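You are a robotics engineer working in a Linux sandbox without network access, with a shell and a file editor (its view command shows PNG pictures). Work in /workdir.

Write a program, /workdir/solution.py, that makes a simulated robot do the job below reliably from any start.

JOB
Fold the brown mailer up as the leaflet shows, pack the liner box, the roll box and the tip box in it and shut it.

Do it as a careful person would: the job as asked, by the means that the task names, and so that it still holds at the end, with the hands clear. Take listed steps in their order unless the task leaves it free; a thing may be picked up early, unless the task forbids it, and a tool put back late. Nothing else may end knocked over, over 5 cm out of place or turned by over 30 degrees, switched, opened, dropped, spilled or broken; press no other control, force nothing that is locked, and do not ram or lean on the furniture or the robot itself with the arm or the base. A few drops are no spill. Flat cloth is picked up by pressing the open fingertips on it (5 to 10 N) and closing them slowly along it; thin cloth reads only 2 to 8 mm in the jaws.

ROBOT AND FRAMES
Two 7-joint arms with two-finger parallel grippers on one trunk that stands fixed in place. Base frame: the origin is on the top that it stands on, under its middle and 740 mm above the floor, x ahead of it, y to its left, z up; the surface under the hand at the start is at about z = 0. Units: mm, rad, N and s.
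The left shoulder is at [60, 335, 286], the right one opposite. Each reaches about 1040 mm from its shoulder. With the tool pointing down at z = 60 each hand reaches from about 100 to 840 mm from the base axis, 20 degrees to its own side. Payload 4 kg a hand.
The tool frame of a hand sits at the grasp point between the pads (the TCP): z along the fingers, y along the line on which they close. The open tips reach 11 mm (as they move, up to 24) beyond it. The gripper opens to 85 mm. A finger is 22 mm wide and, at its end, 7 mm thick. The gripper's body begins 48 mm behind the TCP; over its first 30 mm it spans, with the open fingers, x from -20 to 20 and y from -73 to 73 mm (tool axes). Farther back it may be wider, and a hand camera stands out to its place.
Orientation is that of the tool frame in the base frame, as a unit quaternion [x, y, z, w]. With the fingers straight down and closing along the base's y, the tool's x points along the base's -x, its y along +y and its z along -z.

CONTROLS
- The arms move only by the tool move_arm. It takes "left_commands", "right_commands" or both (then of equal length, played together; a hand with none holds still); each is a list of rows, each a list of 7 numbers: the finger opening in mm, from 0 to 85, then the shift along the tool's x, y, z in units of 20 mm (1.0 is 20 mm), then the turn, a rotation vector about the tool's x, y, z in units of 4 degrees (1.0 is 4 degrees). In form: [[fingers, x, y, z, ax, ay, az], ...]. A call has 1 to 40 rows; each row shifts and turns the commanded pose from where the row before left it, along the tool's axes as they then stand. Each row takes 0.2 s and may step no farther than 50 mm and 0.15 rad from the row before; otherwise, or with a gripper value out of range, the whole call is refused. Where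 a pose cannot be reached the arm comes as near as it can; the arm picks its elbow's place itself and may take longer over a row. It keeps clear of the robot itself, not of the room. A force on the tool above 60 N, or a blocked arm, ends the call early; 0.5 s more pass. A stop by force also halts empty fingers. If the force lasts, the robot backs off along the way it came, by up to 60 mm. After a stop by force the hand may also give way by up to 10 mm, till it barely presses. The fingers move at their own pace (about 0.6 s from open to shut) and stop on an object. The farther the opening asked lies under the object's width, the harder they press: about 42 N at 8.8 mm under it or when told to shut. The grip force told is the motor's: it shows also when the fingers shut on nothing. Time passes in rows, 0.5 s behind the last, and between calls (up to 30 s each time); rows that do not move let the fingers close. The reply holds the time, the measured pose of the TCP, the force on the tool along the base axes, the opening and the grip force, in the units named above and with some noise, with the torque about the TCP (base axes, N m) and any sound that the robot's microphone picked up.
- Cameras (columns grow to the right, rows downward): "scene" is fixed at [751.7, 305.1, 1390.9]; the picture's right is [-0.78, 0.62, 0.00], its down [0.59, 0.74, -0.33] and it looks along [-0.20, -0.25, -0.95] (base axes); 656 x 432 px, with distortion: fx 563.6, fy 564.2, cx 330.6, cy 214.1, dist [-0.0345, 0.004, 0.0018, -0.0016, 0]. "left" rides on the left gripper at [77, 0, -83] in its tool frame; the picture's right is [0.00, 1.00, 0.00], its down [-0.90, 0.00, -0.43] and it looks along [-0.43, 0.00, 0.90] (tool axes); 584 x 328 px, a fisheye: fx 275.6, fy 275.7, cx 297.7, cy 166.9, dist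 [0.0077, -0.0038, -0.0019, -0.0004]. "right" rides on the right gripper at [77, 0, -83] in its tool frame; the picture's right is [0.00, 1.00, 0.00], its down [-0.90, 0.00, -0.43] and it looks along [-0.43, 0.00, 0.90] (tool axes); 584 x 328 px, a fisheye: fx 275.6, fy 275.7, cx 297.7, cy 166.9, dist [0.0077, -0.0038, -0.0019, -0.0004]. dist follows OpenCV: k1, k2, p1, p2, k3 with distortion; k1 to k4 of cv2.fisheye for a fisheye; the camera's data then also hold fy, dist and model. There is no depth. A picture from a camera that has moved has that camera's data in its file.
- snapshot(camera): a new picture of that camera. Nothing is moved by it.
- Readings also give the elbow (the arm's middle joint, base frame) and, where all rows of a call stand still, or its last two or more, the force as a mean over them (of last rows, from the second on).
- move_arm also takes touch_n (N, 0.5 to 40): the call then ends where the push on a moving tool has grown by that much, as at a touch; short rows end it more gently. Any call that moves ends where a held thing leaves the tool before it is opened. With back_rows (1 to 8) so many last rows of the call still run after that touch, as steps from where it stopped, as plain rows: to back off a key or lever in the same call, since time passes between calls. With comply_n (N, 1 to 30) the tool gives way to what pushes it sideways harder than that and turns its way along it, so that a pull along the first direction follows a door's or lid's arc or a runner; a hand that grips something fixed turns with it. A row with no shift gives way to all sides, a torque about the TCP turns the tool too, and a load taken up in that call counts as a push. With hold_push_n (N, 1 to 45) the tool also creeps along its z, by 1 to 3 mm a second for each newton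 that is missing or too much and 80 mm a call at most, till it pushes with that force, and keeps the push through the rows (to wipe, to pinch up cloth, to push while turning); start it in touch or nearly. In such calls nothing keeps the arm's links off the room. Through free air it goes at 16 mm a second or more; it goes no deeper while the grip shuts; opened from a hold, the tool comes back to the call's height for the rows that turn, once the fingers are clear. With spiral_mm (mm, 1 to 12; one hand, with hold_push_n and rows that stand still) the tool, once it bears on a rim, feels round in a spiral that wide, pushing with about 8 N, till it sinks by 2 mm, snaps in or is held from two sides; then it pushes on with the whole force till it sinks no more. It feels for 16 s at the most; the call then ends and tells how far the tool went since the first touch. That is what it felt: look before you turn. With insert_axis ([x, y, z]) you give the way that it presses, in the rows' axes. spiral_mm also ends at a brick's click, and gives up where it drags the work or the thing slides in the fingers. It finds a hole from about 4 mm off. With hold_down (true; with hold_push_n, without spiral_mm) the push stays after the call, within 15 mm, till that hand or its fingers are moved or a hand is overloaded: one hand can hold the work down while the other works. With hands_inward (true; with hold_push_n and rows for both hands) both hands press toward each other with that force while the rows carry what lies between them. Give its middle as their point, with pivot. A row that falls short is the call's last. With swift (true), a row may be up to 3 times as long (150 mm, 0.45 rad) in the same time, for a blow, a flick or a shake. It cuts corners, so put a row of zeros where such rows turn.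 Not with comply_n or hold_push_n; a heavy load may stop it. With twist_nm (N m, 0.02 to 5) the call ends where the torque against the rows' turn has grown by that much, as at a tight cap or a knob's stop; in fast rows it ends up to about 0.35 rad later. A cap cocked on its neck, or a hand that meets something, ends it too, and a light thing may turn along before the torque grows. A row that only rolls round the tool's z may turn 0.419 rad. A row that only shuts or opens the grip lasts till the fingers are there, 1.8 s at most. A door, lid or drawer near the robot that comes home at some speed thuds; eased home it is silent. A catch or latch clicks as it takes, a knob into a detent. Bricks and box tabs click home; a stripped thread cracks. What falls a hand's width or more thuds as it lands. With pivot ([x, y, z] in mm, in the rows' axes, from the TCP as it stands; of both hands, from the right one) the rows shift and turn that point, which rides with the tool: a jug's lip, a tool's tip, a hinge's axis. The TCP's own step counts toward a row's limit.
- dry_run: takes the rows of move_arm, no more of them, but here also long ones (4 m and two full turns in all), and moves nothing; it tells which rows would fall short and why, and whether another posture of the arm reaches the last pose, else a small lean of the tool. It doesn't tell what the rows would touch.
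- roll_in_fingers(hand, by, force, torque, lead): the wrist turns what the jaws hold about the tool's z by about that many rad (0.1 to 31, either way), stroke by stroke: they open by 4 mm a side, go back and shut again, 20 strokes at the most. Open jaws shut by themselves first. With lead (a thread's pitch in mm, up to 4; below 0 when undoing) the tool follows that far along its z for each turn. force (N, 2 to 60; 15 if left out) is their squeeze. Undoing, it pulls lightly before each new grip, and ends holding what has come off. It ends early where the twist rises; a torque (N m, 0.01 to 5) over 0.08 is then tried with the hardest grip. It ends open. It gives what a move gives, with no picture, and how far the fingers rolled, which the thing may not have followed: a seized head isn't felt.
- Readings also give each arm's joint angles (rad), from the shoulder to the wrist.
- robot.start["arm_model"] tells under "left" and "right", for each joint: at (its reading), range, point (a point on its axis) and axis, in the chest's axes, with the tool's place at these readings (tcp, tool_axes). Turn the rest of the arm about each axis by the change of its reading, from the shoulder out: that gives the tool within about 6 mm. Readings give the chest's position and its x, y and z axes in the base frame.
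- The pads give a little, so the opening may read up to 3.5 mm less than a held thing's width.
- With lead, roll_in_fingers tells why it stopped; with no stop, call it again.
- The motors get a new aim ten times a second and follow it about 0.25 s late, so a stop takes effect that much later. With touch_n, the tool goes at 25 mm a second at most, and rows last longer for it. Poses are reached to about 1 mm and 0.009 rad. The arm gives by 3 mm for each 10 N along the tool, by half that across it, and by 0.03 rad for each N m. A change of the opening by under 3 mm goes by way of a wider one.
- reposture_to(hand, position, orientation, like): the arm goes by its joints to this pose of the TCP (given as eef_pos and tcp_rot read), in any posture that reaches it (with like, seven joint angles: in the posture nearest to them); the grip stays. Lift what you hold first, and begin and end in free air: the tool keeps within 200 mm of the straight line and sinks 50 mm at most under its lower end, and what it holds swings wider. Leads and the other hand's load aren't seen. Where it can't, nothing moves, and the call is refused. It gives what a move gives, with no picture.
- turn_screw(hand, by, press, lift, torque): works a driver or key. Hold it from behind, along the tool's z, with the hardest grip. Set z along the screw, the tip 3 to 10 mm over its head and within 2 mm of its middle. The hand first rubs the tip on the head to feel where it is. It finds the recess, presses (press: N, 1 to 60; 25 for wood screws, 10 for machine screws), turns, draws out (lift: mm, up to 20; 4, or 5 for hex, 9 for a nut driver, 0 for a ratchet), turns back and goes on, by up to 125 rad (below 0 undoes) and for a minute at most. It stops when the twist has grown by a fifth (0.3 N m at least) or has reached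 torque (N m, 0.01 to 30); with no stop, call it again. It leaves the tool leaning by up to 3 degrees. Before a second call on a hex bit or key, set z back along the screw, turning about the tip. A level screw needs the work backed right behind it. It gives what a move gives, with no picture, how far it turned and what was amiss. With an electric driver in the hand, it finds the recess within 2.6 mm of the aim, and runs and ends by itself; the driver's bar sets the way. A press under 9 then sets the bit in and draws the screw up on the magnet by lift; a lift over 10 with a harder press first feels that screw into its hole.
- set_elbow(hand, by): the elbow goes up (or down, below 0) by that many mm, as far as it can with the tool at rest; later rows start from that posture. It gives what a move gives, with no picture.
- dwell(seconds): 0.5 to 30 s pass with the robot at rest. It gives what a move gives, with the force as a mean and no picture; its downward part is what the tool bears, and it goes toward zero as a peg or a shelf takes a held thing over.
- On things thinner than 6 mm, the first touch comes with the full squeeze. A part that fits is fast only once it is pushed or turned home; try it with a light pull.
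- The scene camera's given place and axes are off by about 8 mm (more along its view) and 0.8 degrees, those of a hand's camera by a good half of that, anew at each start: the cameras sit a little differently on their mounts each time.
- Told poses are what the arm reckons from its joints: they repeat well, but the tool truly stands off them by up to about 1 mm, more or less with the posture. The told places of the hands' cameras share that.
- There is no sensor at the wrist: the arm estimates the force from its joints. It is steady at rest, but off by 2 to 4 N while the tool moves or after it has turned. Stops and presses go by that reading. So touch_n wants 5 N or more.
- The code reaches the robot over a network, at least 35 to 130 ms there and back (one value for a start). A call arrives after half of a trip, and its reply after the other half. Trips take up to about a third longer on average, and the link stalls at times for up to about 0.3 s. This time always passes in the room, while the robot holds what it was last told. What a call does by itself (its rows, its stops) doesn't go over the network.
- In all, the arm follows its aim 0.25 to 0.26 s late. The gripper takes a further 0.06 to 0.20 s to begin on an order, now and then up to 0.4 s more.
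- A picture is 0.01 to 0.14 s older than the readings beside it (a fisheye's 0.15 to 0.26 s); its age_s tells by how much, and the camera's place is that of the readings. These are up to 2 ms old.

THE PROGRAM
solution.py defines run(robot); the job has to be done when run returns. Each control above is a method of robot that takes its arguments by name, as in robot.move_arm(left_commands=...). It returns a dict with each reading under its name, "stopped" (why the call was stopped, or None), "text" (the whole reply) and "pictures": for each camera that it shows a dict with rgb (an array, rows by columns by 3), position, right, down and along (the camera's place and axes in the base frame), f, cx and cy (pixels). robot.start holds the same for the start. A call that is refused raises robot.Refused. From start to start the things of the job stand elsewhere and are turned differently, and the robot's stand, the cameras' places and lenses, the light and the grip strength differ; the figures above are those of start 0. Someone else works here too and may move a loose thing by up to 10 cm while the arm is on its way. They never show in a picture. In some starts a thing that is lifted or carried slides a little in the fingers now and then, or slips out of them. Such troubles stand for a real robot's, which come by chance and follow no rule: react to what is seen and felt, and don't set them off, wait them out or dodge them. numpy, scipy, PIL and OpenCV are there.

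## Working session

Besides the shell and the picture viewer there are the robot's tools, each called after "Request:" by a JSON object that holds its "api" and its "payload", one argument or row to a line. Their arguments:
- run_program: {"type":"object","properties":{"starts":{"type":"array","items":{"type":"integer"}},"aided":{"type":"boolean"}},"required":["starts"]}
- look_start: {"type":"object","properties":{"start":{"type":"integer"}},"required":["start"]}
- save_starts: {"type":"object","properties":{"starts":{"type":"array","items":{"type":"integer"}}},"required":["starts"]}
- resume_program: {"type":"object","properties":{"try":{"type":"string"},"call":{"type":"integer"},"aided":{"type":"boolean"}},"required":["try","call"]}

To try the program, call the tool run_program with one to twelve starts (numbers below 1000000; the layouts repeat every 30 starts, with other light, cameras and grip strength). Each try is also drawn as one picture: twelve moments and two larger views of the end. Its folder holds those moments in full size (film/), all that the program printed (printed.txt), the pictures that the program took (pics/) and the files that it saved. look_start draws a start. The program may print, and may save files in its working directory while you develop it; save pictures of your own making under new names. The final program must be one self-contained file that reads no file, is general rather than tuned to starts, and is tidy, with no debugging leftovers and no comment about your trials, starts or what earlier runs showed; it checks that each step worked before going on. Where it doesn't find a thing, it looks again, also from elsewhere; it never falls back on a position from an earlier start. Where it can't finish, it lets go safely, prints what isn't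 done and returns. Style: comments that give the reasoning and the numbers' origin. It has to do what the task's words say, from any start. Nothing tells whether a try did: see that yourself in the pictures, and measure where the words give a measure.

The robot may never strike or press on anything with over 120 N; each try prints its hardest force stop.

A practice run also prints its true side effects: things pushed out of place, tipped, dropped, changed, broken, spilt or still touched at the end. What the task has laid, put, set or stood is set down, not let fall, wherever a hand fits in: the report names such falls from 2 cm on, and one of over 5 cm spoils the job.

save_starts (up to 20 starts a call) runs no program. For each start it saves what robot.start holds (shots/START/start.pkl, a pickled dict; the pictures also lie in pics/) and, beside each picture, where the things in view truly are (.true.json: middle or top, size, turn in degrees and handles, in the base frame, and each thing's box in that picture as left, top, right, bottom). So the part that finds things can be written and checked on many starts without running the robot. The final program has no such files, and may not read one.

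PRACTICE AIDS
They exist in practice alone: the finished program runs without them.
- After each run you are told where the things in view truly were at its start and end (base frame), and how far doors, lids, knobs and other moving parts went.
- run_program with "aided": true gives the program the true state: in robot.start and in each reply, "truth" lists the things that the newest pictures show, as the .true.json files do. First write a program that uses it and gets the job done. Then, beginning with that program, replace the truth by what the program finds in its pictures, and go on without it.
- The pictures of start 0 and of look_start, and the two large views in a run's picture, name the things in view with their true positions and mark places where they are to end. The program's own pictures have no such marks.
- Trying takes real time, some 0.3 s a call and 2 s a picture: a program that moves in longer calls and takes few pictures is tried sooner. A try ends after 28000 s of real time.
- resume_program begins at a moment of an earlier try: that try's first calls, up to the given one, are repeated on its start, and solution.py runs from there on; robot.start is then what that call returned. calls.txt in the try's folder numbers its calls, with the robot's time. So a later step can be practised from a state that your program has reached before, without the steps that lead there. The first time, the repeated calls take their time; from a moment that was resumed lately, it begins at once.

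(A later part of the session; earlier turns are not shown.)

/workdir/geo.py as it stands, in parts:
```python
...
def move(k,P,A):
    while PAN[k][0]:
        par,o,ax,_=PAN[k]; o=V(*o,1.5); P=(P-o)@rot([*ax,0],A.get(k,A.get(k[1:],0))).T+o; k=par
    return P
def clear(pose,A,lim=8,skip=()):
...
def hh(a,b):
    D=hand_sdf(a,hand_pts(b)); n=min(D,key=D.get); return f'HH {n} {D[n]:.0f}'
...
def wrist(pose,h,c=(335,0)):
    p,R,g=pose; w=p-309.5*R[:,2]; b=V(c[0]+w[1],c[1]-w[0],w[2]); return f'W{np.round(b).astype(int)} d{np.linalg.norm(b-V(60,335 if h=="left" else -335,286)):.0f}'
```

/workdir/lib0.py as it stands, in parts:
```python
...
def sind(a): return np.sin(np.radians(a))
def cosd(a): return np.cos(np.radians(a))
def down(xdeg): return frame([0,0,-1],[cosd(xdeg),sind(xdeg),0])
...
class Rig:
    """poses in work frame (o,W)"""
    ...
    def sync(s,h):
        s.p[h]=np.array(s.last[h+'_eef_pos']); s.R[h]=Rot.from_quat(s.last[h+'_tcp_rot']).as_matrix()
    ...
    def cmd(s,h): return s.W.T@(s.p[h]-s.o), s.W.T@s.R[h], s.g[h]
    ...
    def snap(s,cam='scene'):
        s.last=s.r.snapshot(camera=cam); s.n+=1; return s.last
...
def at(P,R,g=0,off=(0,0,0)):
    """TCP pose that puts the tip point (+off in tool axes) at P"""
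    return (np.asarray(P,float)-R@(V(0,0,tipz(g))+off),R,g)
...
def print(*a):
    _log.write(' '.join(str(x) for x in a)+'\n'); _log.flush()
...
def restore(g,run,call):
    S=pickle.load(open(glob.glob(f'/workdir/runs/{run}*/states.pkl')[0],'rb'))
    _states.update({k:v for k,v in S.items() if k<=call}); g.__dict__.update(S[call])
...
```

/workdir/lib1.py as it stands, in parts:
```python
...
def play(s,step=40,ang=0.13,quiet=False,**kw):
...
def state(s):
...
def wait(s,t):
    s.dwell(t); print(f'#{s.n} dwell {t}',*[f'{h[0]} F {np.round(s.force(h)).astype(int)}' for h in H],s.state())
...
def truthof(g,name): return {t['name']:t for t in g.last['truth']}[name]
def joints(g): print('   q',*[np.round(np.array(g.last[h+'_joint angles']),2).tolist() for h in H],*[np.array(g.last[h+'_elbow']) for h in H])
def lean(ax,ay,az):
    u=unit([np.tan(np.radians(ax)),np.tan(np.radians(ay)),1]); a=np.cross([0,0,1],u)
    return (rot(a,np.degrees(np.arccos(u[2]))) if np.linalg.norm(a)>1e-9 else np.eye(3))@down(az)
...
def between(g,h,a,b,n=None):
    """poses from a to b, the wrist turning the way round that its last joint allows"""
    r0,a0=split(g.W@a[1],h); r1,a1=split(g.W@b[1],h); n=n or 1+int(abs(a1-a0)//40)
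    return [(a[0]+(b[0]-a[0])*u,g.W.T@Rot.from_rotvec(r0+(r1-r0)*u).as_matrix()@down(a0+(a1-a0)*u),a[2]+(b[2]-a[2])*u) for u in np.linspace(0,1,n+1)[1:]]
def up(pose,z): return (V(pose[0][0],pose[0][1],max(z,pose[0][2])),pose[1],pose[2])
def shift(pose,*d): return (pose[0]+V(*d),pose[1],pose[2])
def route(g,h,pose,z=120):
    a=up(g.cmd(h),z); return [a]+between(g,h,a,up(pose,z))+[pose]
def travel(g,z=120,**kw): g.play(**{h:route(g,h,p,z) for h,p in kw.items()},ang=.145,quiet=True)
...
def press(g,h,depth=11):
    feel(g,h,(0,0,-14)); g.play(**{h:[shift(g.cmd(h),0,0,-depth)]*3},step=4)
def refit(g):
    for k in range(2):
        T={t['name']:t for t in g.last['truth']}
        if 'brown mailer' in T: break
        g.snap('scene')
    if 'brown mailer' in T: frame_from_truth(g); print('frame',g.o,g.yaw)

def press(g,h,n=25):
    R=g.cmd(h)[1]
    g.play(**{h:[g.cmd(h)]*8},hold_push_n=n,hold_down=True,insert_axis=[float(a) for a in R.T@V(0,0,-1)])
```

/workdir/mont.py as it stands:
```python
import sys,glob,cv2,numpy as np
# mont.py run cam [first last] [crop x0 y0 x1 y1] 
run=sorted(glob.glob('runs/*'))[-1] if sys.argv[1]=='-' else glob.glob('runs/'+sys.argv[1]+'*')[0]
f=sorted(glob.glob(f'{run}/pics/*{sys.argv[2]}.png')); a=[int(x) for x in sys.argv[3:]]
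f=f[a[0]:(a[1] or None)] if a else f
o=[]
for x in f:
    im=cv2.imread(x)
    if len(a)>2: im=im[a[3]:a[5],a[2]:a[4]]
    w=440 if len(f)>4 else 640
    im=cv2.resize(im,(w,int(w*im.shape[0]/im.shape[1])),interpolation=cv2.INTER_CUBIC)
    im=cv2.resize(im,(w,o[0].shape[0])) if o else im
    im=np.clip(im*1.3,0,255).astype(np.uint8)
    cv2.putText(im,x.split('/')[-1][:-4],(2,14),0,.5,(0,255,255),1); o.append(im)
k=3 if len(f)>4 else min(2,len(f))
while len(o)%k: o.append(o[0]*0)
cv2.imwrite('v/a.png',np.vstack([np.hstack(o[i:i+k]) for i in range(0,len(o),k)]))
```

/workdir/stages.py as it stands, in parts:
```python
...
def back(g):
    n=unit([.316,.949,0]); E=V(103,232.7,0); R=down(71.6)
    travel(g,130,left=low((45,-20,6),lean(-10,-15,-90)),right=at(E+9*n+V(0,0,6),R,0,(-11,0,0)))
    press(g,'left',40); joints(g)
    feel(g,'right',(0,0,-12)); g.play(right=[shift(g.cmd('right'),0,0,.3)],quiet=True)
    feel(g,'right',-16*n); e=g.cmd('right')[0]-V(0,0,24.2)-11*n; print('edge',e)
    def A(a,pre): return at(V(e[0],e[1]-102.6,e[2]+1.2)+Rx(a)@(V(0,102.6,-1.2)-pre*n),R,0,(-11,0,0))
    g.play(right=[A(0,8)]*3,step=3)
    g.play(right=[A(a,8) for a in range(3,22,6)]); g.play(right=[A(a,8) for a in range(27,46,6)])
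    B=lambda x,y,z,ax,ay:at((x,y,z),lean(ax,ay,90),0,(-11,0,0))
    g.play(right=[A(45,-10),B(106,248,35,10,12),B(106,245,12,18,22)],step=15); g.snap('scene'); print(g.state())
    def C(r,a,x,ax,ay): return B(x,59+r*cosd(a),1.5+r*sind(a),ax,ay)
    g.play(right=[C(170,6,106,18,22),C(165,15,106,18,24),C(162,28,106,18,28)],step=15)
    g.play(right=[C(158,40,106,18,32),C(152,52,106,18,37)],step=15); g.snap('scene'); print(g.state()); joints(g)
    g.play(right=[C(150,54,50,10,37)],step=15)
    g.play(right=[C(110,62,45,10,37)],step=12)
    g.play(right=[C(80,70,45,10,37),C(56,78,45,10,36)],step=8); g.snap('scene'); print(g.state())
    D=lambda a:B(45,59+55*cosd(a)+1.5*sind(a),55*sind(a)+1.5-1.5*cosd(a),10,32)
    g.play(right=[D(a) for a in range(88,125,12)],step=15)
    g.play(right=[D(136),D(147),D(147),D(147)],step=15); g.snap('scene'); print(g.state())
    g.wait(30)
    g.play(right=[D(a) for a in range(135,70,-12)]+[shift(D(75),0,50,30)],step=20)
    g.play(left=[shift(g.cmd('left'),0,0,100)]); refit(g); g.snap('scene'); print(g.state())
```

Request:
{"api": "resume_program", "payload": {
  "try": "020_start27",
  "call": 19,
  "aided": true
}}

```text
start 27: the program crashed; ended at 94 s after 13 calls; force stops 0; side effects: parcel is still touched; parcel right dust is still touched; picture: runs/021_start27/film.png
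truly, at the start (base frame, mm): brown mailer middle [315.0, -7.0, 2.0], turned -126.0 degrees; liner box middle [215.0, 253.0, 8.0], turned -14.0 degrees; brown mailer inside top [318.0, -10.0, 3.0], turned -126.0 degrees; roll box middle [52.0, 146.0, 8.0], turned 5.0 degrees; tip box middle [642.0, -301.0, 8.0], turned 150.0 degrees; brown mailer tuck flap middle [539.0, -169.0, 2.0], turned to -0.0 degrees (shut 90.0, open 0.0); brown mailer right lid wing middle [400.0, -209.0, 2.0], turned to 0.0 degrees (shut 90.0, open 0.0); brown mailer lid middle [467.0, -117.0, 2.0], turned to -0.0 degrees (shut 90.0, open 0.0); brown mailer left inner wall middle [438.0, 164.0, 2.0], turned to -0.0 degrees (shut 90.0, open 0.0); brown mailer left wall top middle [416.0, 133.0, 2.0], turned to -0.0 degrees (shut 90.0, open 0.0); brown mailer left outer wall middle [393.0, 101.0, 2.0], turned to -0.0 degrees (shut 90.0, open 0.0); brown mailer left front ear middle [310.0, 146.0, 2.0], turned to -0.0 degrees (shut 90.0, open 0.0); brown mailer left back ear middle [461.0, 37.0, 2.0], turned to 0.0 degrees (shut 90.0, open 0.0); brown mailer right back ear middle [319.0, -160.0, 2.0], turned to 0.0 degrees (shut 90.0, open 0.0); brown mailer back wall middle [391.0, -63.0, 2.0], turned to -0.0 degrees (shut 90.0, open 0.0); brown mailer left lid wing middle [533.0, -25.0, 2.0], turned to 0.0 degrees (shut 90.0, open 0.0)
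truly, at the end (base frame, mm): brown mailer middle [340.0, -3.0, 2.0], turned -91.0 degrees; liner box middle [215.0, 253.0, 8.0], turned -14.0 degrees; brown mailer inside top [344.0, -3.0, 3.0], turned -91.0 degrees; roll box middle [52.0, 146.0, 8.0], turned 5.0 degrees; tip box middle [642.0, -301.0, 8.0], turned 150.0 degrees; brown mailer front wall middle [277.0, -2.0, 36.0], turned to 83.2 degrees (shut 90.0, open 0.0); brown mailer right lid wing middle [478.0, -118.0, 87.0], turned to 4.5 degrees (shut 90.0, open 0.0); brown mailer right front ear middle [276.0, -124.0, 35.0], turned to -0.9 degrees (shut 90.0, open 0.0); brown mailer right outer wall middle [339.0, -137.0, 2.0], turned to 0.1 degrees (shut 90.0, open 0.0); brown mailer tuck flap middle [509.0, -5.0, 172.0], turned to 0.0 degrees (shut 90.0, open 0.0); brown mailer back wall middle [432.0, -4.0, 17.0], turned to 25.5 degrees (shut 90.0, open 0.0); brown mailer lid middle [481.0, -4.0, 87.0], turned to 46.5 degrees (shut 90.0, open 0.0); brown mailer right wall top middle [338.0, -176.0, 2.0], turned to -0.1 degrees (shut 90.0, open 0.0); brown mailer right back ear middle [429.0, -125.0, 16.0], turned to 0.3 degrees (shut 90.0, open 0.0); brown mailer left front ear middle [278.0, 119.0, 35.0], turned to -0.9 degrees (shut 90.0, open 0.0); brown mailer right inner wall middle [338.0, -214.0, 2.0], turned to -0.1 degrees (shut 90.0, open 0.0)
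truly, parts that move: brown mailer tuck flap turns from 90 (shut) to 0 (open) degrees: -0 at the start, -0 to -0 on the way, 0 at the end; brown mailer right lid wing turns from 90 (shut) to 0 (open) degrees: 0 at the start, 0 to 10.5 on the way, 4.5 at the end; brown mailer lid turns from 90 (shut) to 0 (open) degrees: -0 at the start, -0 to 46.5 on the way, 46.5 at the end; brown mailer left inner wall turns from 90 (shut) to 0 (open) degrees: -0 at the start, -0 to -0 on the way, -0 at the end; brown mailer left wall top turns from 90 (shut) to 0 (open) degrees: -0 at the start, -0.1 to -0 on the way, -0.1 at the end; brown mailer left outer wall turns from 90 (shut) to 0 (open) degrees: -0 at the start, -0 to 0.1 on the way, 0.1 at the end; brown mailer left front ear turns from 90 (shut) to 0 (open) degrees: -0 at the start, -9.9 to 0.1 on the way, -0.9 at the end; brown mailer left back ear turns from 90 (shut) to 0 (open) degrees: 0 at the start, 0 to 0.2 on the way, 0.2 at the end
Traceback (most recent call last):
  File "solution.py", line 3, in run
    g=Rig(robot); restore(g,'020',19); refit(g); back(g)
                                                 ~~~~^^^
  File "<string>", line 45, in back
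  File "<string>", line 53, in joints
KeyError: 'left_joint angles'
```

```bash
cd /workdir && ./lg | cut -c1-250; python3 mont.py - scene 0 0 150 0 520 300
```

```text
frame [340. -2. 0.] -91.0
#21 L tip [45.3 -19.5 4.9] err [0.2 0.4 -5.1] F [-9 -4 40] (r F [3 2 4]) | 
 q [1.15, 0.66, 0.12, 2.14, 0.89, 0.09, 1.2] [0.37, 0.92, -0.02, 1.36, 0.02, 0.87, -0.73] [170.1 96.1 617.9] [373. -214.1 543.]
 TEXT stopped in row 4 (right hand): touch
#22 (l F [-9 -4 40]) R tip [108.5 251.7 -0.6] err [-0.9 0.2 5.4] F [1 0 0] | 
 TEXT stopped in row 6 (right hand): touch
#24 (l F [-10 -4 39]) R tip [106.4 243.8 -0.1] err [3.1 7. 0.2] F [0 1 0] | 
edge [103. 233.3 -0.1]
#25 (l F [-10 -4 39]) R tip [106.5 243.6 2.2] err [2.5 7.2 2.3] F [3 10 -1] | 
#26 (l F [-10 -4 40]) R tip [106.5 238.8 37.8] err [2.5 8.2 3.8] F [1 12 -1] | BW 7 lid 9 RLW 6 
#27 (l F [-10 -5 39]) R tip [106.6 215. 71.5] err [2.5 5.7 4.1] F [4 8 2] | BW -0 lid 42 RLW 10 
#28 (l F [-9 -5 39]) R tip [105.8 254.4 7.7] err [0.3 -0.8 -0.3] F [-1 1 -1] | lid 12 RLW 1 
| 
#30 (l F [-9 -5 39]) R tip [105. 212.1 73.2] err [-0.3 0.3 0.6] F [0 3 -3] | BW 12 lid 31 RLW 3 
#31 (l F [-9 -5 40]) R tip [104.5 161.9 115.9] err [-0.5 0.4 1.] F [0 4 -1] | BW 26 lid 46 RLW 4 
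| 
```

View /workdir/v/a.png

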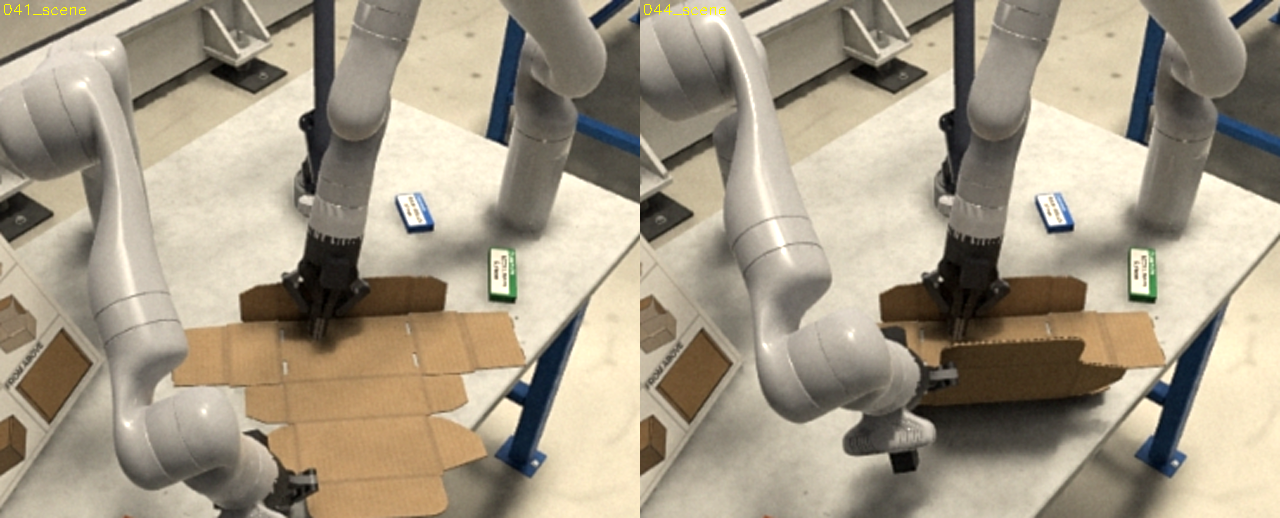

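```bash
cd /workdir && python3 - <<'E'
s=open('lib1.py').read()
s=s.replace("def joints(g): print(","def joints(g):\n    if 'left_elbow' in g.last: print(")
open('lib1.py','w').write(s)
s=open('stages.py').read()
a=s.index("    g.play(right=[C(150,54,50")
s=s[:a]+'''    back2(g)
def back2(g):
    B=lambda x,y,z,ax,ay:at((x,y,z),lean(ax,ay,90),0,(-11,0,0))
    g.play(right=[B(50,152,118,10,37)],step=15)
    g.play(right=[B(45,141,70,10,37),B(45,126,32,10,37)],step=10)
    D=lambda a,r=55,ln=32:B(45,59+r*cosd(a)+1.5*sind(a),r*sind(a)+1.5-1.5*cosd(a),10,ln)
    g.play(right=[D(35,62,37),D(48,58,37),D(62,55,37)],step=10)
    g.play(right=[D(a) for a in range(76,125,12)],step=15)
    g.play(right=[D(136),D(147),D(147),D(147)],step=15); g.snap('scene'); print(g.state())
    g.wait(30)
    g.play(right=[D(a) for a in range(135,70,-12)]+[shift(D(75),0,50,30)],step=20)
    g.play(left=[shift(g.cmd('left'),0,0,100)]); refit(g); g.snap('scene'); print(g.state())
'''
open('stages.py','w').write(s)
E
cat > solution.py <<'E'
exec(open('/workdir/stages.py').read())
def run(robot):
    g=Rig(robot); restore(g,'021',31); back2(g)
E
```

```text
(no output)
```

Request:
{"api": "resume_program", "payload": {
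  "try": "021_start27",
  "call": 31,
  "aided": true
}}

```text
start 27: the program ran to its end; ended at 138 s after 10 calls; force stops 0; side effects: parcel flap is still touched; picture: runs/022_start27/film.png
truly, at the start (base frame, mm): brown mailer middle [315.0, -7.0, 2.0], turned -126.0 degrees; liner box middle [215.0, 253.0, 8.0], turned -14.0 degrees; brown mailer inside top [318.0, -10.0, 3.0], turned -126.0 degrees; roll box middle [52.0, 146.0, 8.0], turned 5.0 degrees; tip box middle [642.0, -301.0, 8.0], turned 150.0 degrees; brown mailer tuck flap middle [539.0, -169.0, 2.0], turned to -0.0 degrees (shut 90.0, open 0.0); brown mailer right lid wing middle [400.0, -209.0, 2.0], turned to 0.0 degrees (shut 90.0, open 0.0); brown mailer lid middle [467.0, -117.0, 2.0], turned to -0.0 degrees (shut 90.0, open 0.0); brown mailer left inner wall middle [438.0, 164.0, 2.0], turned to -0.0 degrees (shut 90.0, open 0.0); brown mailer left wall top middle [416.0, 133.0, 2.0], turned to -0.0 degrees (shut 90.0, open 0.0); brown mailer left outer wall middle [393.0, 101.0, 2.0], turned to -0.0 degrees (shut 90.0, open 0.0); brown mailer left front ear middle [310.0, 146.0, 2.0], turned to -0.0 degrees (shut 90.0, open 0.0); brown mailer left back ear middle [461.0, 37.0, 2.0], turned to 0.0 degrees (shut 90.0, open 0.0); brown mailer right back ear middle [319.0, -160.0, 2.0], turned to 0.0 degrees (shut 90.0, open 0.0); brown mailer back wall middle [391.0, -63.0, 2.0], turned to -0.0 degrees (shut 90.0, open 0.0); brown mailer left lid wing middle [533.0, -25.0, 2.0], turned to 0.0 degrees (shut 90.0, open 0.0)
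truly, at the end (base frame, mm): brown mailer middle [337.0, -2.0, 2.0], turned -88.0 degrees; liner box middle [215.0, 253.0, 8.0], turned -14.0 degrees; brown mailer inside top [341.0, -1.0, 3.0], turned -88.0 degrees; roll box middle [52.0, 146.0, 8.0], turned 5.0 degrees; tip box middle [642.0, -301.0, 8.0], turned 150.0 degrees; brown mailer lid middle [439.0, 2.0, 121.0], turned to -16.8 degrees (shut 90.0, open 0.0); brown mailer right lid wing middle [442.0, -112.0, 122.0], turned to 1.1 degrees (shut 90.0, open 0.0); brown mailer front wall middle [274.0, -4.0, 36.0], turned to 82.8 degrees (shut 90.0, open 0.0); brown mailer tuck flap middle [482.0, 3.0, 199.0], turned to -0.6 degrees (shut 90.0, open 0.0); brown mailer back wall middle [404.0, 1.0, 36.0], turned to 77.9 degrees (shut 90.0, open 0.0); brown mailer right front ear middle [277.0, -125.0, 35.0], turned to -0.9 degrees (shut 90.0, open 0.0); brown mailer right back ear middle [408.0, -121.0, 35.0], turned to -1.0 degrees (shut 90.0, open 0.0); brown mailer right outer wall middle [342.0, -135.0, 2.0], turned to 0.1 degrees (shut 90.0, open 0.0); brown mailer right wall top middle [343.0, -174.0, 2.0], turned to -0.1 degrees (shut 90.0, open 0.0); brown mailer left lid wing middle [435.0, 115.0, 121.0], turned to 0.1 degrees (shut 90.0, open 0.0); brown mailer left front ear middle [270.0, 118.0, 35.0], turned to -0.9 degrees (shut 90.0, open 0.0)
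truly, parts that move: brown mailer tuck flap turns from 90 (shut) to 0 (open) degrees: -0 at the start, -0.6 to 0.3 on the way, -0.6 at the end; brown mailer right lid wing turns from 90 (shut) to 0 (open) degrees: 0 at the start, 0 to 10.5 on the way, 1.1 at the end; brown mailer lid turns from 90 (shut) to 0 (open) degrees: -0 at the start, -47.9 to 53.8 on the way, -16.8 at the end; brown mailer left inner wall turns from 90 (shut) to 0 (open) degrees: -0 at the start, -0 to -0 on the way, -0 at the end; brown mailer left wall top turns from 90 (shut) to 0 (open) degrees: -0 at the start, -0.1 to -0 on the way, -0.1 at the end; brown mailer left outer wall turns from 90 (shut) to 0 (open) degrees: -0 at the start, -0 to 0.1 on the way, 0.1 at the end; brown mailer left front ear turns from 90 (shut) to 0 (open) degrees: -0 at the start, -0.9 to -0 on the way, -0.9 at the end; brown mailer left back ear turns from 90 (shut) to 0 (open) degrees: 0 at the start, 0 to 0.2 on the way, 0.2 at the end
```

```bash
cd /workdir && ./lg | cut -c1-250; python3 mont.py - scene 0 0 150 0 520 300
```

```text
#32 (l F [-8 -5 41]) R tip [49.1 161.3 111.3] err [-0.4 0.5 -0.1] F [2 4 -2] | M [-1 -1 2] y3 t0 BW 28 lid 43 RLW 1 
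#33 (l F [-8 -4 40]) R tip [44.4 137.7 27.6] err [-0. 2.8 2.2] F [0 9 0] | M [-1 -1 2] y3 t0 BW 22 lid 54 
#34 (l F [-8 -6 40]) R tip [44.9 95.5 42.] err [0.4 0.5 -0.7] F [-1 6 -3] | M [-1 -3 2] y3 t0 BW 61 lid 26 
#35 (l F [-7 -6 41]) R tip [46. 42.2 43.8] err [1.4 3.2 1.6] F [3 9 0] | M [0 -3 2] y3 t0 BW 119 lid -13 
#36 (l F [-8 -7 41]) R tip [46.5 28.9 33.7] err [2. 5.9 6.8] F [3 12 10] | M [0 -3 2] y3 t0 BW 137 lid -45 RBE -4 
| M [0 -3 2] y3 t0 
#38 dwell 30 l F [-8 -6 40] r F [4 11 8] | M [0 -3 2] y3 t0 lid -48 RBE -6 
#39 (l F [-8 -5 40]) R tip [44.7 134. 78.5] err [0. 0.1 -0.1] F [0 2 -2] | M [0 -3 2] y3 t0 BW 78 lid -17 RBE -1 
#40 L tip [44.8 -19.1 87.9] err [-0.4 0.3 -17.] F [-2 0 3] RESYNC | M [0 -3 2] y3 t0 
frame [337. -2. 0.] -88.0
| 
```

View /workdir/v/a.png

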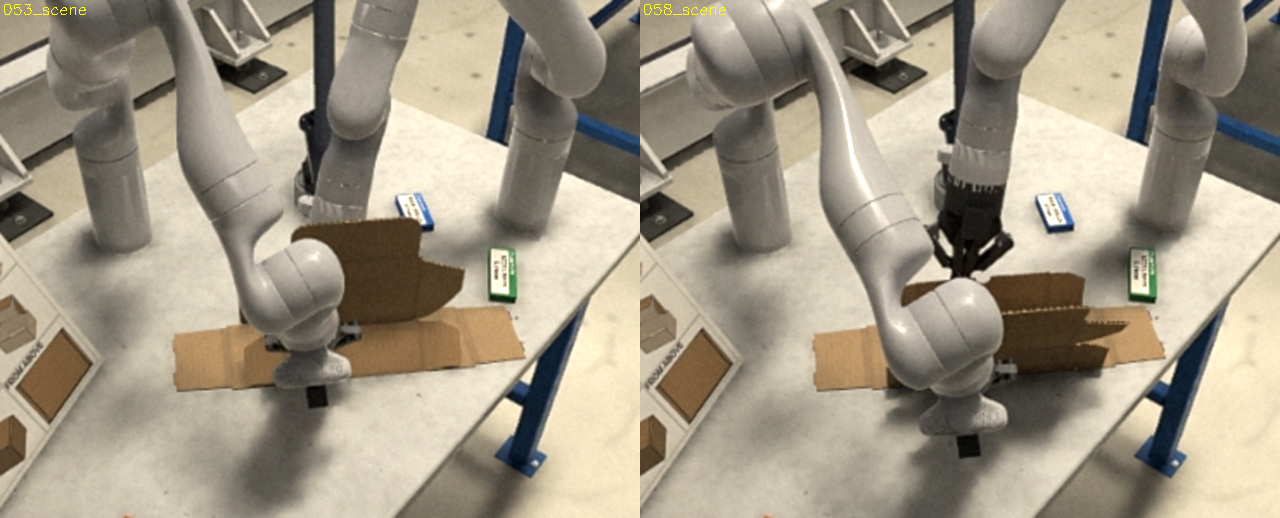

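```bash
cd /workdir
cat > t1.py <<'E'
from geo import *
def finger(R,gap=0):
    return np.array([(x,y,z) for x in(-11,11) for y,z in((7,0),(-7,0),(12,-5),(-12,-5))])@R.T
def earpose(s,t,a,R,wall=83,r=42,z=22):
    k=('R' if s>0 else 'L')+('B' if t>0 else 'F')+'E'; A={'FW':wall,'BW':wall,k:a}
    P=move(k,np.array([(s*(95+r),t*(59+z),0),(s*(95+r),t*(59+z),-1.)]),A); n=P[1]-P[0]
    return at(P[0]-n*(finger(R)@n).min(),R),A
for t,leans in((-1,[(0,0)]*8),(1,[(38,5),(38,5),(35,0),(25,0),(15,-3),(10,-5),(10,-8),(10,-10)])):
    Hd=at((-60,0,3),lean(-22,0,-90))
    for a,l in zip((-12,0,25,50,80,110,135,160),leans):
        p,A=earpose(1,t,a,lean(*l,-90)); A['lid']=-15
        print(t,a,p[0]+24.2*p[1][:,2],clear(p,A),'|',hh(p,Hd),wrist(p,'right'))
print(clear(Hd,{'FW':83,'BW':83,'lid':-15,'FE':88,'BE':88}))
E
python3 t1.py
```

```text
-1 -12 [132.9 -85.2  20.5] FW:link 2, RFE:pad -2, RFE:back -3, RFE:link -3 | HH link 120 W[ 250 -133  354] d286
-1 0 [137.  -74.6  21.7] FW:link 2, RFE:pad -3, RFE:link -4 | HH link 119 W[ 260 -137  355] d290
-1 25 [140.3 -59.4  23.6] FW:link 5, RFE:pad -0, RFE:back -3, RFE:link -2 | HH link 117 W[ 276 -140  357] d299
-1 50 [135.9 -41.3  25.8] RFE:pad 2, RFE:back -2, RFE:link -1 | HH link 109 W[ 294 -136  360] d316
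-1 80 [117.4 -23.3  28.1] RFE:pad 4, RFE:back -0, RFE:link 1 | HH link 90 W[ 312 -117  362] d341
-1 110 [ 96.  -17.   28.8] RFE:pad 5, RFE:back 0, RFE:link 3 | HH link 69 W[318 -96 363] d360
-1 135 [ 77.5 -20.1  28.4] RFE:pad 3, RFE:back 0, RFE:link 5 | HH link 50 W[315 -78 362] d370
-1 160 [ 60.8 -33.2  26.8] RFE:pad 2, RFE:link 4 | HH link 34 W[302 -61 361] d373
1 -12 [133.1  84.4  20.6] RBE:pad -2, RLW:link -8, RLW:palm 6 | HH link 180 W[ 442 -338  283] d382
1 0 [137.   74.8  21.7] RBE:pad -0, RLW:link -5 | HH link 181 W[ 433 -342  284] d373
1 25 [139.6  58.1  23.8] RBE:pad 2, RBE:back 0, RLW:link 7, RLW:palm 8 | HH link 174 W[ 393 -331  297] d333
1 50 [134.2  39.9  26. ] RBE:pad 3, RBE:back 1, RLW:block 4 | HH link 150 W[ 375 -275  328] d323
1 80 [115.9  23.   28.1] RBE:pad 4, RBE:back 0, RBE:link 8 | HH link 114 W[ 341 -202  350] d317
1 110 [94.7 17.4 28.8] RBE:pad 4, RBE:back 0, RBE:link 8 | HH link 84 W[ 324 -152  356] d328
1 135 [76.3 21.3 28.3] RBE:pad 2, RBE:back 0 | HH link 65 W[ 311 -134  354] d329
1 160 [60.1 34.9 26.6] RBE:pad 0 | HH link 49 W[ 313 -117  350] d340
LFE:back 8, LFE:link -5, LFE:palm 0, LBE:back 8, LBE:link -5, LBE:palm 0
```

```bash
cd /workdir && cat >> stages.py <<'E'
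HAND={1:'right',-1:'left'}
def corners(R): return np.array([(x,y,z) for x in(-11,11) for y,z in((7,0),(-7,0),(12,-5),(-12,-5))])@R.T
def earpose(s,t,a,R,wall=85,r=42,z=22):
    W=Rx(t*wall)@Ry(-s*a); P=V(s*95,t*59,1.5)+W@V(s*r,t*z,-1.5); n=W@V(0,0,-1)
    return at(P-n*(corners(R)@n).min(),R)
def hold(g,s,n=30):
    h=HAND[-s]; travel(g,130,**{h:at((-s*36,0,7),down(-90))}); press(g,h,n)
def ears(g,s,top=152,t_hold=30):
    h=HAND[s]
    for t,leans in((-1,[(8,0)]*2+[(12,0)]*7),(1,[(38,8),(38,5),(35,0),(25,0),(15,-3),(15,-5),(15,-8),(15,-10),(15,-10)])):
        P=[earpose(s,t,a,lean(s*l[0],l[1],-90),wall=80 if a<0 else 85) for a,l in zip((-15,0,25,50,80,110,135,top,top),leans)]
        out=shift(P[0],s*45,0,10)
        g.play(**{h:route(g,h,out,110)+[P[0]]},quiet=True)
        g.play(**{h:P[1:5]},step=15); g.play(**{h:P[5:]},step=15)
        if t_hold: g.wait(t_hold)
        g.play(**{h:P[6:3:-1]+[shift(P[4],s*25,0,0),shift(P[4],s*35,0,70)]},step=25)
def release(g,h): g.play(**{h:[shift(g.cmd(h),0,0,15)]},quiet=True); g.sync(h); g.play(**{h:[up(g.cmd(h),130)]})
E
cat > solution.py <<'E'
exec(open('/workdir/stages.py').read())
def run(robot):
    g=Rig(robot); restore(g,'022',40); refit(g)
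    g.play(right=[shift(g.cmd('right'),0,40,0),shift(g.cmd('right'),170,50,30),(V(220,-40,130),lean(10,0,-90),0)][:2]+between(g,'right',shift(g.cmd('right'),170,50,30),(V(220,-60,130),lean(10,0,-90),0)))
    hold(g,1); ears(g,1); g.snap('scene'); print(g.state()); release(g,'left')
    g.play(left=[(V(-150,-40,130),down(-90),0)],quiet=True)
    hold(g,-1); ears(g,-1,170,0); g.snap('scene'); print(g.state()); joints(g)
E
```

```text
(no output)
```

Request:
{"api": "resume_program", "payload": {
  "try": "022_start27",
  "call": 40,
  "aided": true
}}

```text
start 27: the program ran to its end; ended at 256 s after 28 calls; force stops 0; side effects: parcel is still touched; picture: runs/023_start27/film.png
truly, at the start (base frame, mm): brown mailer middle [315.0, -7.0, 2.0], turned -126.0 degrees; liner box middle [215.0, 253.0, 8.0], turned -14.0 degrees; brown mailer inside top [318.0, -10.0, 3.0], turned -126.0 degrees; roll box middle [52.0, 146.0, 8.0], turned 5.0 degrees; tip box middle [642.0, -301.0, 8.0], turned 150.0 degrees; brown mailer tuck flap middle [539.0, -169.0, 2.0], turned to -0.0 degrees (shut 90.0, open 0.0); brown mailer right lid wing middle [400.0, -209.0, 2.0], turned to 0.0 degrees (shut 90.0, open 0.0); brown mailer lid middle [467.0, -117.0, 2.0], turned to -0.0 degrees (shut 90.0, open 0.0); brown mailer left inner wall middle [438.0, 164.0, 2.0], turned to -0.0 degrees (shut 90.0, open 0.0); brown mailer left wall top middle [416.0, 133.0, 2.0], turned to -0.0 degrees (shut 90.0, open 0.0); brown mailer left outer wall middle [393.0, 101.0, 2.0], turned to -0.0 degrees (shut 90.0, open 0.0); brown mailer left front ear middle [310.0, 146.0, 2.0], turned to -0.0 degrees (shut 90.0, open 0.0); brown mailer left back ear middle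 [461.0, 37.0, 2.0], turned to 0.0 degrees (shut 90.0, open 0.0); brown mailer right back ear middle [319.0, -160.0, 2.0], turned to 0.0 degrees (shut 90.0, open 0.0); brown mailer back wall middle [391.0, -63.0, 2.0], turned to -0.0 degrees (shut 90.0, open 0.0); brown mailer left lid wing middle [533.0, -25.0, 2.0], turned to 0.0 degrees (shut 90.0, open 0.0)
truly, at the end (base frame, mm): brown mailer middle [349.0, -3.0, 2.0], turned -86.0 degrees; liner box middle [202.0, 254.0, 8.0], turned -17.0 degrees; brown mailer inside top [353.0, -3.0, 3.0], turned -86.0 degrees; roll box middle [52.0, 146.0, 8.0], turned 5.0 degrees; tip box middle [642.0, -301.0, 8.0], turned 150.0 degrees; brown mailer front wall middle [278.0, -9.0, 34.0], turned to 68.9 degrees (shut 90.0, open 0.0); brown mailer right front ear middle [310.0, -103.0, 43.0], turned to 86.6 degrees (shut 90.0, open 0.0); brown mailer back wall middle [419.0, 2.0, 35.0], turned to 71.1 degrees (shut 90.0, open 0.0); brown mailer right back ear middle [403.0, -101.0, 42.0], turned to 74.9 degrees (shut 90.0, open 0.0); brown mailer left back ear middle [387.0, 100.0, 42.0], turned to 77.8 degrees (shut 90.0, open 0.0); brown mailer right outer wall middle [359.0, -137.0, 2.0], turned to 0.0 degrees (shut 90.0, open 0.0); brown mailer left lid wing middle [459.0, 118.0, 114.0], turned to -15.3 degrees (shut 90.0, open 0.0); brown mailer left front ear middle [295.0, 92.0, 43.0], turned to 80.7 degrees (shut 90.0, open 0.0); brown mailer left wall top middle [336.0, 169.0, 2.0], turned to -0.1 degrees (shut 90.0, open 0.0); brown mailer left outer wall middle [339.0, 130.0, 2.0], turned to 0.2 degrees (shut 90.0, open 0.0); brown mailer left inner wall middle [333.0, 207.0, 2.0], turned to -0.1 degrees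 (shut 90.0, open 0.0)
truly, parts that move: brown mailer tuck flap turns from 90 (shut) to 0 (open) degrees: -0 at the start, -0.6 to 0.3 on the way, -0.6 at the end; brown mailer right lid wing turns from 90 (shut) to 0 (open) degrees: 0 at the start, -5.8 to 8.6 on the way, 8.6 at the end; brown mailer lid turns from 90 (shut) to 0 (open) degrees: -0 at the start, -47.9 to 53.8 on the way, -13.2 at the end; brown mailer left inner wall turns from 90 (shut) to 0 (open) degrees: -0 at the start, -0.1 to -0 on the way, -0.1 at the end; brown mailer left wall top turns from 90 (shut) to 0 (open) degrees: -0 at the start, -0.1 to -0 on the way, -0.1 at the end; brown mailer left outer wall turns from 90 (shut) to 0 (open) degrees: -0 at the start, -0 to 0.5 on the way, 0.2 at the end; brown mailer left front ear turns from 90 (shut) to 0 (open) degrees: -0 at the start, -0.9 to 157.9 on the way, 80.7 at the end; brown mailer left back ear turns from 90 (shut) to 0 (open) degrees: 0 at the start, -1 to 151.5 on the way, 77.8 at the end
```

```bash
cd /workdir && ./lg | cut -c1-250; python3 mont.py - scene 0 0 150 0 520 300
```

```text
frame [337. -2. 0.] -88.0
#41 R tip [215.4 -59.9 107.9] err [-0.5 0.1 1.7] F [-4 -2 -6] | BW 76 
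#43 L tip [-34.4 -0.2 2.1] err [1.6 -0.2 -4.9] F [-7 -5 31] (r F [-4 -1 -5]) | 
#45 (l F [-6 -4 30]) R tip [115.5 -22. 28.6] err [-0.8 0.2 1.8] F [-2 -2 -4] | FW 92 RFE 78 
#46 (l F [-6 -4 30]) R tip [65.3 -27.6 27.8] err [-0.1 -0. 1.5] F [-2 0 -4] | FW 80 RFE 146 
#47 dwell 30 l F [-4 -3 28] r F [-2 0 -3] | 
#48 (l F [-5 -3 30]) R tip [150.9 -22.2 98.5] err [-0.3 -0. 1.7] F [-2 -2 -4] | RFE 87 
#50 (l F [-12 -1 28]) R tip [116.3 20.4 28.4] err [0.3 -1.5 1.6] F [-2 -4 -3] | M [-7 5 2] y4 t0 BW 81 RBE 64 RLW 9 
#51 (l F [-11 0 30]) R tip [64.2 28.7 27.6] err [-0.5 -0.1 1.4] F [-2 -3 -4] | M [-7 5 2] y4 t0 BW 70 RBE 126 
#52 dwell 30 l F [-10 0 29] r F [-3 -2 -3] | M [-5 5 2] y5 t0 
#53 (l F [-10 0 29]) R tip [151. 21.4 98.8] err [0.1 -0.6 2.] F [-3 -2 -4] | M [-5 5 2] y5 t0 RBE 75 
| M [-5 5 2] y5 t0 
#56 L tip [-34.3 0. 106.3] err [0.3 1.1 0.5] F [0 1 2] (r F [-3 -1 -3]) | M [-5 5 2] y5 t0 
#59 R tip [36.3 -0.4 2.1] err [0.1 -0.4 -4.9] F [4 -4 30] | M [-5 5 2] y5 t0 
 TEXT left hand out of reach, approached as far as the arm can: row 5 (row 5: joint 4 at its end (1 is at the shoulder); short by 28.0 mm and 0.0 rad)
#61 L tip [-115.7 -21.3 26.8] err [0.4 0.7 0.] F [-3 -1 2] (r F [7 -2 30]) | M [0 8 2] y7 t0 FW 75 LFE 77 
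#62 L tip [-56.1 -39.5 25.] err [-0.1 0.8 -0.2] F [-2 0 2] (r F [6 -2 30]) | M [0 8 2] y7 t0 FW 68 LFE 158 
#63 L tip [-151.3 -21. 96.2] err [-0.2 1. -0.6] F [1 0 2] (r F [6 -2 29]) | M [0 8 2] y7 t0 LFE 81 
#65 L tip [-116.4 22.6 26.7] err [-0.4 0.5 -0.1] F [-1 1 1] (r F [5 2 30]) | M [1 12 2] y2 t0 BW 91 LBE 76 LLW -15 
#66 L tip [-55.9 41.2 25.1] err [-0. 0.1 0.] F [-2 0 3] (r F [5 2 30]) | M [1 12 2] y2 t0 BW 72 LBE 152 lid -13 
#67 L tip [-151. 22.4 96.5] err [-0.1 0.2 -0.4] F [-1 0 1] (r F [6 2 30]) | M [1 12 2] y2 t0 LBE 78 
| M [1 12 2] y2 t0 
```

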